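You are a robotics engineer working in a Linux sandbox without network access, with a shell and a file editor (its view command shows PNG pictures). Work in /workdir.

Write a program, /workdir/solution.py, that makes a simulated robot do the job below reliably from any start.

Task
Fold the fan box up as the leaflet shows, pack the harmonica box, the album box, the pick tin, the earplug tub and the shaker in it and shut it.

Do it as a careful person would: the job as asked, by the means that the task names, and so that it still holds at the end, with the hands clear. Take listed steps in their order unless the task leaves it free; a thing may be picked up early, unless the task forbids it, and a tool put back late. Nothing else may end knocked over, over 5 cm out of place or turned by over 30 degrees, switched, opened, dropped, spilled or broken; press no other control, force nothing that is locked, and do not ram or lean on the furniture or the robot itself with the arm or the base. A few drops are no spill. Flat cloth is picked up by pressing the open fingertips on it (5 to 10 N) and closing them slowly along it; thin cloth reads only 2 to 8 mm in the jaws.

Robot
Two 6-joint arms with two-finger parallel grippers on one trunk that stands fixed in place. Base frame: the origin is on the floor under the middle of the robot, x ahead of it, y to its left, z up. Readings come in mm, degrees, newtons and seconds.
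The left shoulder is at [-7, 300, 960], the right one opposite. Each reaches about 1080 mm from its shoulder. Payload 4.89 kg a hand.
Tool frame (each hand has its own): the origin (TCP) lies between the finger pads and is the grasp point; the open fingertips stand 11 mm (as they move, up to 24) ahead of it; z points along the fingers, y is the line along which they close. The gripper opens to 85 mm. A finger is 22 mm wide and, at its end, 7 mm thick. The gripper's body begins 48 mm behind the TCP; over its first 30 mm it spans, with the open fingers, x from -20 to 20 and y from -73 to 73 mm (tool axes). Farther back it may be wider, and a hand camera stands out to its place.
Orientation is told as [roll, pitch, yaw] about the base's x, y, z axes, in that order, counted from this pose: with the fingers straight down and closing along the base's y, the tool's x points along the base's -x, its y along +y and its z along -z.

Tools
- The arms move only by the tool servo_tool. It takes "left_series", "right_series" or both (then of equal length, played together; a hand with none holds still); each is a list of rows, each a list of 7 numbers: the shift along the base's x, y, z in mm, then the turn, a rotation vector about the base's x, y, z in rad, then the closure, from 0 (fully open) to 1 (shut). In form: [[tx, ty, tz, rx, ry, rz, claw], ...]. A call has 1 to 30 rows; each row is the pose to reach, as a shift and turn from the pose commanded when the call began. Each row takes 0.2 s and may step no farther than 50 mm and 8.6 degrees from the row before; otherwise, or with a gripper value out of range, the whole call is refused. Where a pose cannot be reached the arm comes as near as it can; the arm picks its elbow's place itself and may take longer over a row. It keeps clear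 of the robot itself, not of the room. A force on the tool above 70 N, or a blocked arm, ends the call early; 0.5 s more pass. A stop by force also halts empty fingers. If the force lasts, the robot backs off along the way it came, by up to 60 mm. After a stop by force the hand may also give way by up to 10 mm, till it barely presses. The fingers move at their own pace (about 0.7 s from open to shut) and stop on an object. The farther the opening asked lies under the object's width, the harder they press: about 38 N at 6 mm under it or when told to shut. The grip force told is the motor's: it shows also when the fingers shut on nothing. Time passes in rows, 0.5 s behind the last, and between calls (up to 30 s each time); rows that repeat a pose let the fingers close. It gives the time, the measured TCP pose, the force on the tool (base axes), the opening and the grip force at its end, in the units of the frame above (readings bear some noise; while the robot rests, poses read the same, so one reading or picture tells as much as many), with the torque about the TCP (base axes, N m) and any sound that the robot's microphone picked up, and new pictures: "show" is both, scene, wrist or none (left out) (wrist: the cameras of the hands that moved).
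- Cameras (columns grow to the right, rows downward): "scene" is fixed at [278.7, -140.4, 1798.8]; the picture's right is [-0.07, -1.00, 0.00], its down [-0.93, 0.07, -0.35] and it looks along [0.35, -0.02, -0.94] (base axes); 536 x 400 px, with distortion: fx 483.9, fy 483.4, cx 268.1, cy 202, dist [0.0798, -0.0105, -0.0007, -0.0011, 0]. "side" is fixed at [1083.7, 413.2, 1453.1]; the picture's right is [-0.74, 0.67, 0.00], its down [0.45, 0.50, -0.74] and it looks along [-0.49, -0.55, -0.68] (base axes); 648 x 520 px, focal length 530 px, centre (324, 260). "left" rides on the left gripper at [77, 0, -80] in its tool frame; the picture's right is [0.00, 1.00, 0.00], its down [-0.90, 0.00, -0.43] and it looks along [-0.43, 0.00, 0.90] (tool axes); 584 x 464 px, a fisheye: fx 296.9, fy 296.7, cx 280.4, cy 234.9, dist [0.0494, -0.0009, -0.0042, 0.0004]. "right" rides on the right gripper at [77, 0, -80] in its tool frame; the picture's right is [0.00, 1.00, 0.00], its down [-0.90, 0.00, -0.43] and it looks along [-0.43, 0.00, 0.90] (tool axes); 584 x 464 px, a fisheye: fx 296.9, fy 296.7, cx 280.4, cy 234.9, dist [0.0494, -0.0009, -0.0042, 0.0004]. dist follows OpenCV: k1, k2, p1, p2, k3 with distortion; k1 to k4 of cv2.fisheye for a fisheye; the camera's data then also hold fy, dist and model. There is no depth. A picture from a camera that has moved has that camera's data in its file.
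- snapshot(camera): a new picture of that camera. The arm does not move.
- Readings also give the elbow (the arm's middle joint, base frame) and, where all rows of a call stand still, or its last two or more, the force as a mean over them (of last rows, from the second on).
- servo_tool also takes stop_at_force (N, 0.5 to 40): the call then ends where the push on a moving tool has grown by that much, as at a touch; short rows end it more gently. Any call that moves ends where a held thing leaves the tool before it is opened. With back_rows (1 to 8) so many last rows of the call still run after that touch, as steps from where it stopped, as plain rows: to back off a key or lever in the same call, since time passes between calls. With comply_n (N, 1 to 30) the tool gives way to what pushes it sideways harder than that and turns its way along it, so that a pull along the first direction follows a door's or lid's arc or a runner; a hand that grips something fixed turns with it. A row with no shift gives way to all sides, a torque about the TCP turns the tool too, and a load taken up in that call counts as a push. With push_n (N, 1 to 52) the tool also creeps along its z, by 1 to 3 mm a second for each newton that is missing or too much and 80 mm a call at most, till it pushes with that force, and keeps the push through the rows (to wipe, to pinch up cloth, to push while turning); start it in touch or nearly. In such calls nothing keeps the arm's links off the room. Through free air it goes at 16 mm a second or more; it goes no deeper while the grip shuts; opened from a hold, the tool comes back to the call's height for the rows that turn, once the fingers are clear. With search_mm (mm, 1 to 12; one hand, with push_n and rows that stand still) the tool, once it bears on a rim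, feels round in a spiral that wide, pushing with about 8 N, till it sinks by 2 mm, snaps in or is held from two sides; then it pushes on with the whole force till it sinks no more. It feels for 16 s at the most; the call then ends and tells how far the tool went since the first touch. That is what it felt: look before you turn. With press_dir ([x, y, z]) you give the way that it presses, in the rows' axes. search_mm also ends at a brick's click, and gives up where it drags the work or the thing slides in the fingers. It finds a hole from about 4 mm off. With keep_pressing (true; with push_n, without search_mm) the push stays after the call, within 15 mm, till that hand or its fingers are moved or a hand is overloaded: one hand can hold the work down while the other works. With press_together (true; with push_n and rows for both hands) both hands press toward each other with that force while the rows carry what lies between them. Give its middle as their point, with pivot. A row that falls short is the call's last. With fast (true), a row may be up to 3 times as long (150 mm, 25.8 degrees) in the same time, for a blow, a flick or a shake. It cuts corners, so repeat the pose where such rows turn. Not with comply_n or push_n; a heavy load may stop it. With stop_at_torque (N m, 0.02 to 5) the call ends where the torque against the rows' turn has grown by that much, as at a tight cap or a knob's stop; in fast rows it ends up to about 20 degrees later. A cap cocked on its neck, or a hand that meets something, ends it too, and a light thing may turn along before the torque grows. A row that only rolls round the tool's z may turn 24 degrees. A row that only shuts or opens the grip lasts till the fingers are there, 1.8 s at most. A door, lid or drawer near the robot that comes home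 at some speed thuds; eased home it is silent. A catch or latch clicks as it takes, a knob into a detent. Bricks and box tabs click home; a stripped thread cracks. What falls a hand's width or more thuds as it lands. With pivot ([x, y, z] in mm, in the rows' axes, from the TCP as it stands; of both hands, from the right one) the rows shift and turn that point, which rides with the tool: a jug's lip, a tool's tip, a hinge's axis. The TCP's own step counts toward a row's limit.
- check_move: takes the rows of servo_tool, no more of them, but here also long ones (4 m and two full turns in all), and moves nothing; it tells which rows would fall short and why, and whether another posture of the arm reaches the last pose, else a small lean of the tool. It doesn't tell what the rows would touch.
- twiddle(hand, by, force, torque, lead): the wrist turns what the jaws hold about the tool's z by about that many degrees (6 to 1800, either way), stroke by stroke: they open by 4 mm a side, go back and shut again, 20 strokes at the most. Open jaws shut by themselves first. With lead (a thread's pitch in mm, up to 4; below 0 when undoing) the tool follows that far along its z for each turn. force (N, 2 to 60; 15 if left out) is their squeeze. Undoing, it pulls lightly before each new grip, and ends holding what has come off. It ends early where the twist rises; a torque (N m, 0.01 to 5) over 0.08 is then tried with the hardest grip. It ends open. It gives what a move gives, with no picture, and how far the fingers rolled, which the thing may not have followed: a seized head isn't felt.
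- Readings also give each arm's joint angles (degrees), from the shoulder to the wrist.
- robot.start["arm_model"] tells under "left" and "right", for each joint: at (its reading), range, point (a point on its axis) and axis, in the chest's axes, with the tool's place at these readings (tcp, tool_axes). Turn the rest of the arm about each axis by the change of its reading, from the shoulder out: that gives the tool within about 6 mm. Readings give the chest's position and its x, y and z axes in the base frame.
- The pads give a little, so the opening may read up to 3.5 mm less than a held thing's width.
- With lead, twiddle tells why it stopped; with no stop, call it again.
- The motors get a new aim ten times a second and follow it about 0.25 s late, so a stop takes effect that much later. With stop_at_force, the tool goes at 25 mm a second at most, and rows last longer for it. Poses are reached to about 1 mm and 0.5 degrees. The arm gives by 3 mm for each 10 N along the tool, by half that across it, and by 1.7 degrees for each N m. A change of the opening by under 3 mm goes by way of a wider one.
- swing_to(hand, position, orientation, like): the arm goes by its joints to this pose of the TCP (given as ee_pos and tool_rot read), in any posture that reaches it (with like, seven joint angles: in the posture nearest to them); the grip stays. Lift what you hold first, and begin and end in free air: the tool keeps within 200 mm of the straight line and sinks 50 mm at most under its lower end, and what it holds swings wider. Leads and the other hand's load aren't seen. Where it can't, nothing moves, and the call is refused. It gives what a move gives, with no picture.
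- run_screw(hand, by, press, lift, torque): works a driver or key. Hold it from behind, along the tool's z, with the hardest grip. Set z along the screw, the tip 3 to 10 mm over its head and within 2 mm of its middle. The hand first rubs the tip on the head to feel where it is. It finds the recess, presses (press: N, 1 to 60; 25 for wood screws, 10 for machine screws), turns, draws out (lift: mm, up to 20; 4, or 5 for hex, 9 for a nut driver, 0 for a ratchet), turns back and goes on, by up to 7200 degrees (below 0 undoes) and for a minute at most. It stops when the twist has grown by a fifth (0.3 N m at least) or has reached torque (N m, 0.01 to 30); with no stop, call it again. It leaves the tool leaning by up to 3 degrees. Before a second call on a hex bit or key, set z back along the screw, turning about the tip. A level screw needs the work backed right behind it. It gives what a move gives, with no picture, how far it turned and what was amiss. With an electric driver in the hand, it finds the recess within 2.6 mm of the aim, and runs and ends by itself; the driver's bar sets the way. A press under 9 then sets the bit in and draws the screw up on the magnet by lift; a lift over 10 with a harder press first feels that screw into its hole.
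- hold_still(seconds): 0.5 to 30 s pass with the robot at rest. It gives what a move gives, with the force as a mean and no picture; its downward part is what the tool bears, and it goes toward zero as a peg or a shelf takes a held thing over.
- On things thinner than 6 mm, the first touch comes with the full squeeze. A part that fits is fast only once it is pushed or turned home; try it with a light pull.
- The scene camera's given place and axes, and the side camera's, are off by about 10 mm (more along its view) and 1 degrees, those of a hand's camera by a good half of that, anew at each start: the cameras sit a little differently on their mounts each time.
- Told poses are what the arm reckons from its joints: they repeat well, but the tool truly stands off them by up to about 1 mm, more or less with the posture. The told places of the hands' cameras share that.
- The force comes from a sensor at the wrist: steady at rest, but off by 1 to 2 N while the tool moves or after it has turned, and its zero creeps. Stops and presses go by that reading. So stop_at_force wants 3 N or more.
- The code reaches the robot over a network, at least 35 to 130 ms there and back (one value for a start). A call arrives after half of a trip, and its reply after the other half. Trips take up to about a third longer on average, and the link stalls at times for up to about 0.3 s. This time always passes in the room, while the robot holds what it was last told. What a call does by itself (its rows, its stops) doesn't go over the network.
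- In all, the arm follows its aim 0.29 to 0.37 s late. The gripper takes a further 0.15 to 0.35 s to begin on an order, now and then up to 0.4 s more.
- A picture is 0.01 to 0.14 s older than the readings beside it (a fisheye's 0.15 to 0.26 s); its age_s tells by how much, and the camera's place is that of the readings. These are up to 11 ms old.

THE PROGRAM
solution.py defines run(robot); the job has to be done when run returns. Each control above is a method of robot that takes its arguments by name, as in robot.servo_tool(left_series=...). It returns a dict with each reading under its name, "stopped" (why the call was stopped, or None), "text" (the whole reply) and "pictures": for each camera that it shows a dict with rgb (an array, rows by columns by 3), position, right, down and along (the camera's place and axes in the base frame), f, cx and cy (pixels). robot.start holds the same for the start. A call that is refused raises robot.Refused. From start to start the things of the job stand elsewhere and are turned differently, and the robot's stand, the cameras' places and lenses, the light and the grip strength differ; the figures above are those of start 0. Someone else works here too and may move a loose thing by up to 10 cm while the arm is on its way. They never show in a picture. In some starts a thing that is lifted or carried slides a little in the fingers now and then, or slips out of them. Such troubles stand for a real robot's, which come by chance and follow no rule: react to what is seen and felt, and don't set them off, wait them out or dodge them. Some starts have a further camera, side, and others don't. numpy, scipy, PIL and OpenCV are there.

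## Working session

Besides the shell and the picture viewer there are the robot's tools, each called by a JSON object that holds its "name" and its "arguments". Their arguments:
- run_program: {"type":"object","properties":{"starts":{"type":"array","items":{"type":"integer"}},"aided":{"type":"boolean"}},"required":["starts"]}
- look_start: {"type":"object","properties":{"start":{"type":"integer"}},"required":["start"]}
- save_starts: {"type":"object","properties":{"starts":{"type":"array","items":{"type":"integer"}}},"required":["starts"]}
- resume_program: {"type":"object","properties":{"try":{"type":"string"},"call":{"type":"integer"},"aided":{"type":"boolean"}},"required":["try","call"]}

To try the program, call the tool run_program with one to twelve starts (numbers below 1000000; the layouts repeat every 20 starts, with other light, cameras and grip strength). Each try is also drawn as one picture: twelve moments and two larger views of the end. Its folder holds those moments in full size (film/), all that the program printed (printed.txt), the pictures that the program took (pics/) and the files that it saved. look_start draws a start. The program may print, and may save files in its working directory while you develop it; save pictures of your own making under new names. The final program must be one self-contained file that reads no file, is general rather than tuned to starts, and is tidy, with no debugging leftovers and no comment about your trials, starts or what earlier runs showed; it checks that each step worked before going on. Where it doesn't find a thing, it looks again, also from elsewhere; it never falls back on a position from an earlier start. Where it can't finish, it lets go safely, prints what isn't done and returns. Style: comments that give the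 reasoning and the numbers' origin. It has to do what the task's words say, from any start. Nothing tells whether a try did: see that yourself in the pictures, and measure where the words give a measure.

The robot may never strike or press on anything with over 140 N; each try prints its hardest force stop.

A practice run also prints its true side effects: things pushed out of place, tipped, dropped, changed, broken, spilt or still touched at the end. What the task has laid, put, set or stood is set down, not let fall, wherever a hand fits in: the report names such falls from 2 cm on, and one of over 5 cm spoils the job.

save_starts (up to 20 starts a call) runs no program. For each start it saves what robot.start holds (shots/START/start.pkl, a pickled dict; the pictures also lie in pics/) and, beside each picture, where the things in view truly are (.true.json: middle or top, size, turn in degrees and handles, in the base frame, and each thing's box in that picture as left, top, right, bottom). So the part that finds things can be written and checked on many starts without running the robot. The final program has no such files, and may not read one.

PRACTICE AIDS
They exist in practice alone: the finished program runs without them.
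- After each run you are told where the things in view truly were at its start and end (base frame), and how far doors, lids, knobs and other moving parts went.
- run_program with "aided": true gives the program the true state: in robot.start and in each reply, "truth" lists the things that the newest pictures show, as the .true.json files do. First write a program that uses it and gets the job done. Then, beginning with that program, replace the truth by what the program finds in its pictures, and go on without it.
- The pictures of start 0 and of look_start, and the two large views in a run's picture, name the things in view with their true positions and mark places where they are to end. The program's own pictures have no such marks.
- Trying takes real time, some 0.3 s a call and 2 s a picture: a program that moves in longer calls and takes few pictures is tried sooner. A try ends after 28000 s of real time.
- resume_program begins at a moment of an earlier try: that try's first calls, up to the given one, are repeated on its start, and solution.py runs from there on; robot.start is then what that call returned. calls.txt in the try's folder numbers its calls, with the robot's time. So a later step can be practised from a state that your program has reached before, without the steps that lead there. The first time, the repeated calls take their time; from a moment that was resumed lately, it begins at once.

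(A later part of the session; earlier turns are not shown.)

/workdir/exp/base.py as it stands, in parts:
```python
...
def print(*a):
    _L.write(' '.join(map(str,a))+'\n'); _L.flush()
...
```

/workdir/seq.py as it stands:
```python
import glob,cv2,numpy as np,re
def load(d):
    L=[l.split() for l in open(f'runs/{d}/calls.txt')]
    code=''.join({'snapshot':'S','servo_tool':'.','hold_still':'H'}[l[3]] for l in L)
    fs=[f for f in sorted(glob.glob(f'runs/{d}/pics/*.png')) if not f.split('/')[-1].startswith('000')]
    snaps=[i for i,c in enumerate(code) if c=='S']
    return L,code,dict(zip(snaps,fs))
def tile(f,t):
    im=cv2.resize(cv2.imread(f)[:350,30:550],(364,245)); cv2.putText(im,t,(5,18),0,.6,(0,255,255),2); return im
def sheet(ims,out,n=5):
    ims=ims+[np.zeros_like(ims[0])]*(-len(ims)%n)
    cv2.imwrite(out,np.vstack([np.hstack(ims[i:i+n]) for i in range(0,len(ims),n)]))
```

```bash
cd /workdir && cp solution.py exp/main_058.py && python3 - <<'E'
from seq import *
ims=[]
for s in [*range(94,105),111]:
    L,code,F=load(f'058_start{s}'); parts=code.split('H')
    print(s,[len(p) for p in parts], parts[-3].replace('.S....S.....S','|ok') if len(parts[-3])!=89 else '')
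    start=[m.start() for m in re.finditer('H',code)][-3]
    for m in re.finditer(r'(?=(S\.S\.{5,7}S\.S))',code[start:]):
        a=start+m.start()+3; print('    ',' '.join(f"{L[i][0]}:{float(L[i][1])-float(L[i-1][1]):.1f}" for i in range(a,a+len(m[1])-6)))
    if s==95: ims=[tile(f,f'95 call {i+1}') for i,f in F.items() if i>start][10:]
sheet(ims[:15],'/tmp/s95.png')
E
```

```text
94 [29, 31, 92, 17, 30, 89, 2, 1] 
95 [29, 31, 84, 17, 30, 117, 2, 1] ...S..S.S.....S.S|ok|ok|ok.S.....S.S|ok.S.....S|ok.S...............
     206:1.8 207:3.3 208:1.7 209:1.7 210:4.1
     255:1.4 256:3.3 257:1.7 258:3.9 259:3.9
     278:1.2 279:3.3 280:1.8 281:3.8 282:2.7
96 [29, 31, 91, 17, 30, 113, 2, 1] ...S..S.S......S.S|ok|ok|ok|ok|ok|ok.S...............
     213:1.8 214:2.6 215:1.2 216:1.7 217:1.8 218:3.7
97 [29, 31, 93, 17, 30, 89, 2, 1] 
98 [29, 33, 95, 17, 30, 89, 2, 1] 
99 [29, 31, 93, 17, 30, 114, 2, 1] ...S..S.S.....S.....S.S.....S|ok|ok|ok.S.....S.S.....S|ok.S...............
     229:1.7 230:3.2 231:1.7 232:2.8 233:2.1
     276:1.2 277:3.3 278:1.7 279:4.0 280:1.8
     284:1.3 285:3.3 286:1.7 287:1.6 288:2.7
100 [29, 33, 85, 17, 30, 115, 2, 1] ...S..S.S.....S.S.S.....S.S.....S|ok|ok|ok|ok|ok.S...............
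     209:1.8 210:3.4 211:1.7 212:2.4 213:3.3
     219:2.1 220:3.3 221:2.7 222:3.9 223:2.2
     227:2.1 228:3.3 229:1.8 230:4.0 231:2.0
101 [29, 31, 91, 17, 30, 89, 2, 1] 
102 [29, 31, 91, 17, 30, 89, 2, 1] 
103 [29, 31, 91, 17, 30, 97, 2, 1] ...S..S|ok.S.....S|ok|ok|ok|ok.S...............
     226:1.8 227:3.4 228:1.8 229:1.8 230:4.1
104 [30, 33, 94, 17, 30, 91, 2, 1] ...S..S|ok|ok|ok|ok.S|ok.S...............
111 [29, 31, 91, 17, 30, 89, 2, 1] 
```

View /tmp/s95.png

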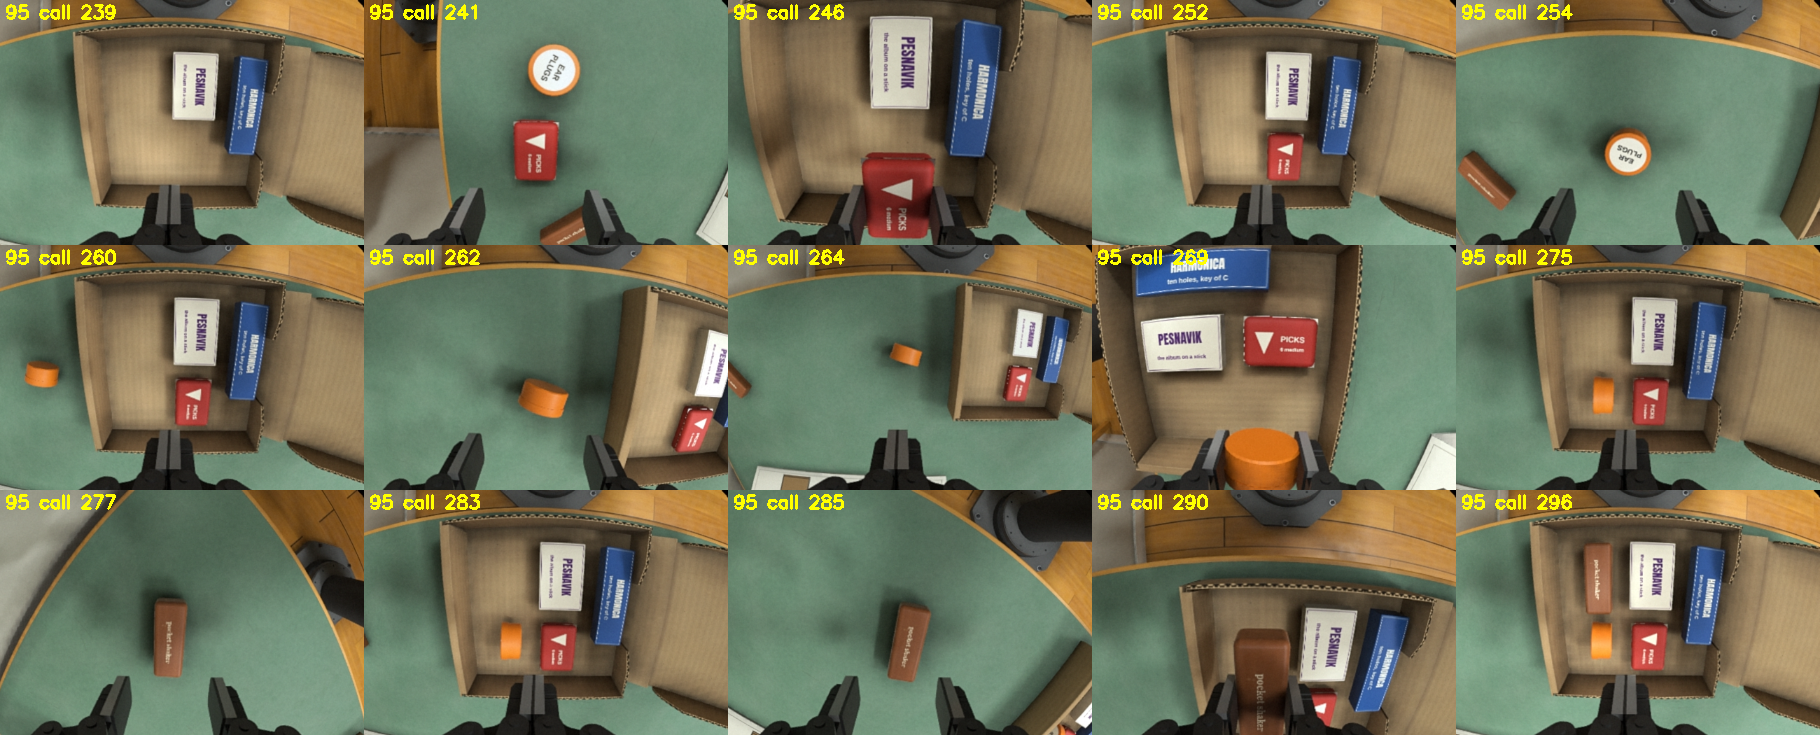

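```bash
cd /workdir && python3 - <<'E'
from seq import *
ims=[]
for s,lo,hi in ((100,207,246),(99,227,237),(99,274,293)):
    L,code,F=load(f'058_start{s}')
    ims+=[tile(f,f'{s} call {i+1}') for i,f in F.items() if lo<=i+1<=hi]
L,code,F=load('058_start96')
ims+=[tile(F[m.end()-1],f'96 call {m.end()}') for m in re.finditer(r'\.S\.{4}S\.{5}S',code) if m.start()>205]
sheet([cv2.resize(i,(280,188),interpolation=cv2.INTER_AREA) for i in ims],'/tmp/s100.png',6)
E
```

```text
(no output)
```

View /tmp/s100.png

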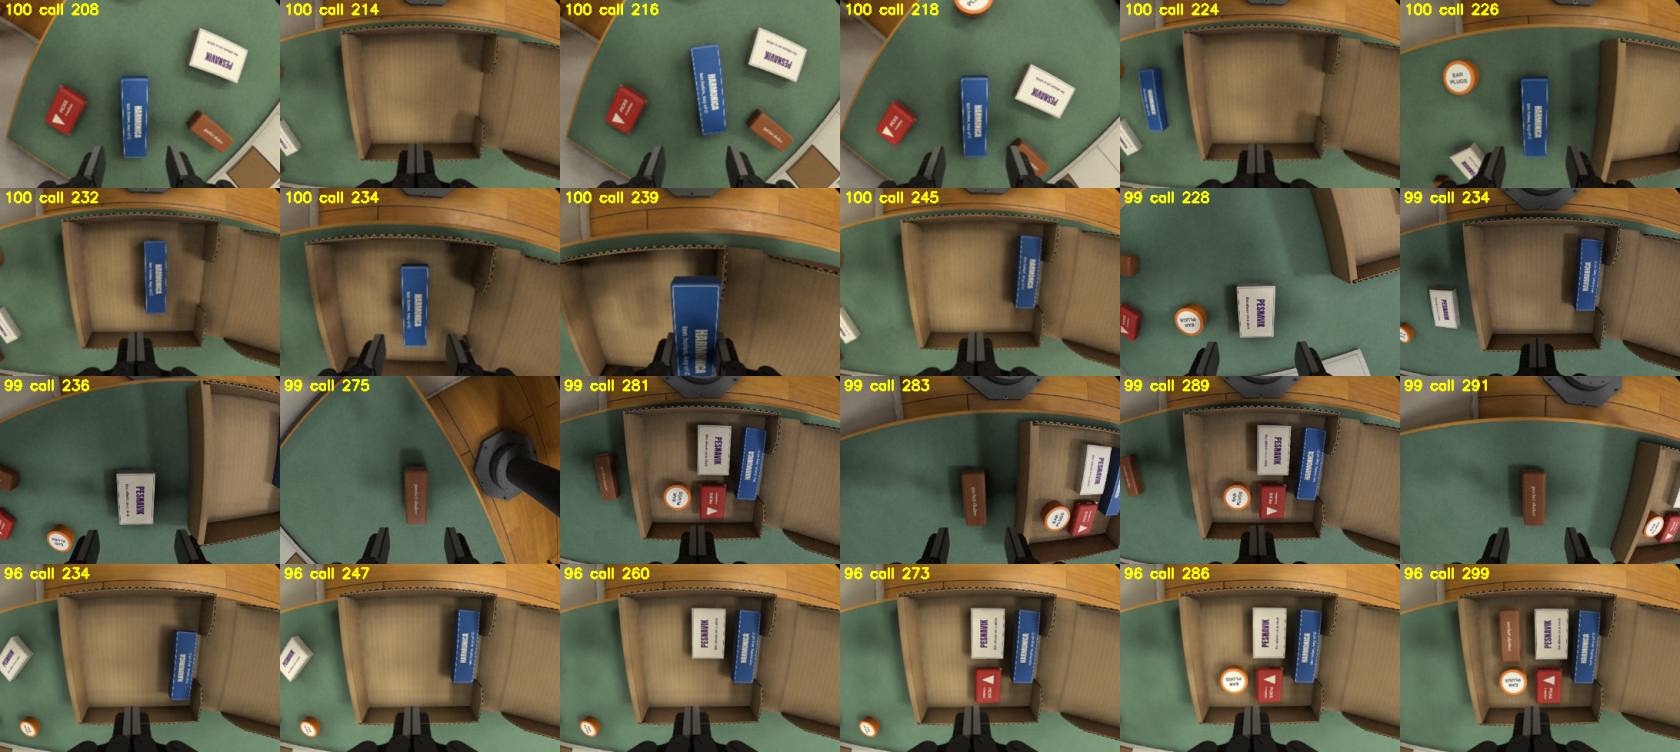

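```bash
cd /workdir && cmp solution.py runs/058_start111/solution.py && echo same && grep -c "truth\|imwrite\|pickle\|open(" solution.py
```

```text
same
0
```

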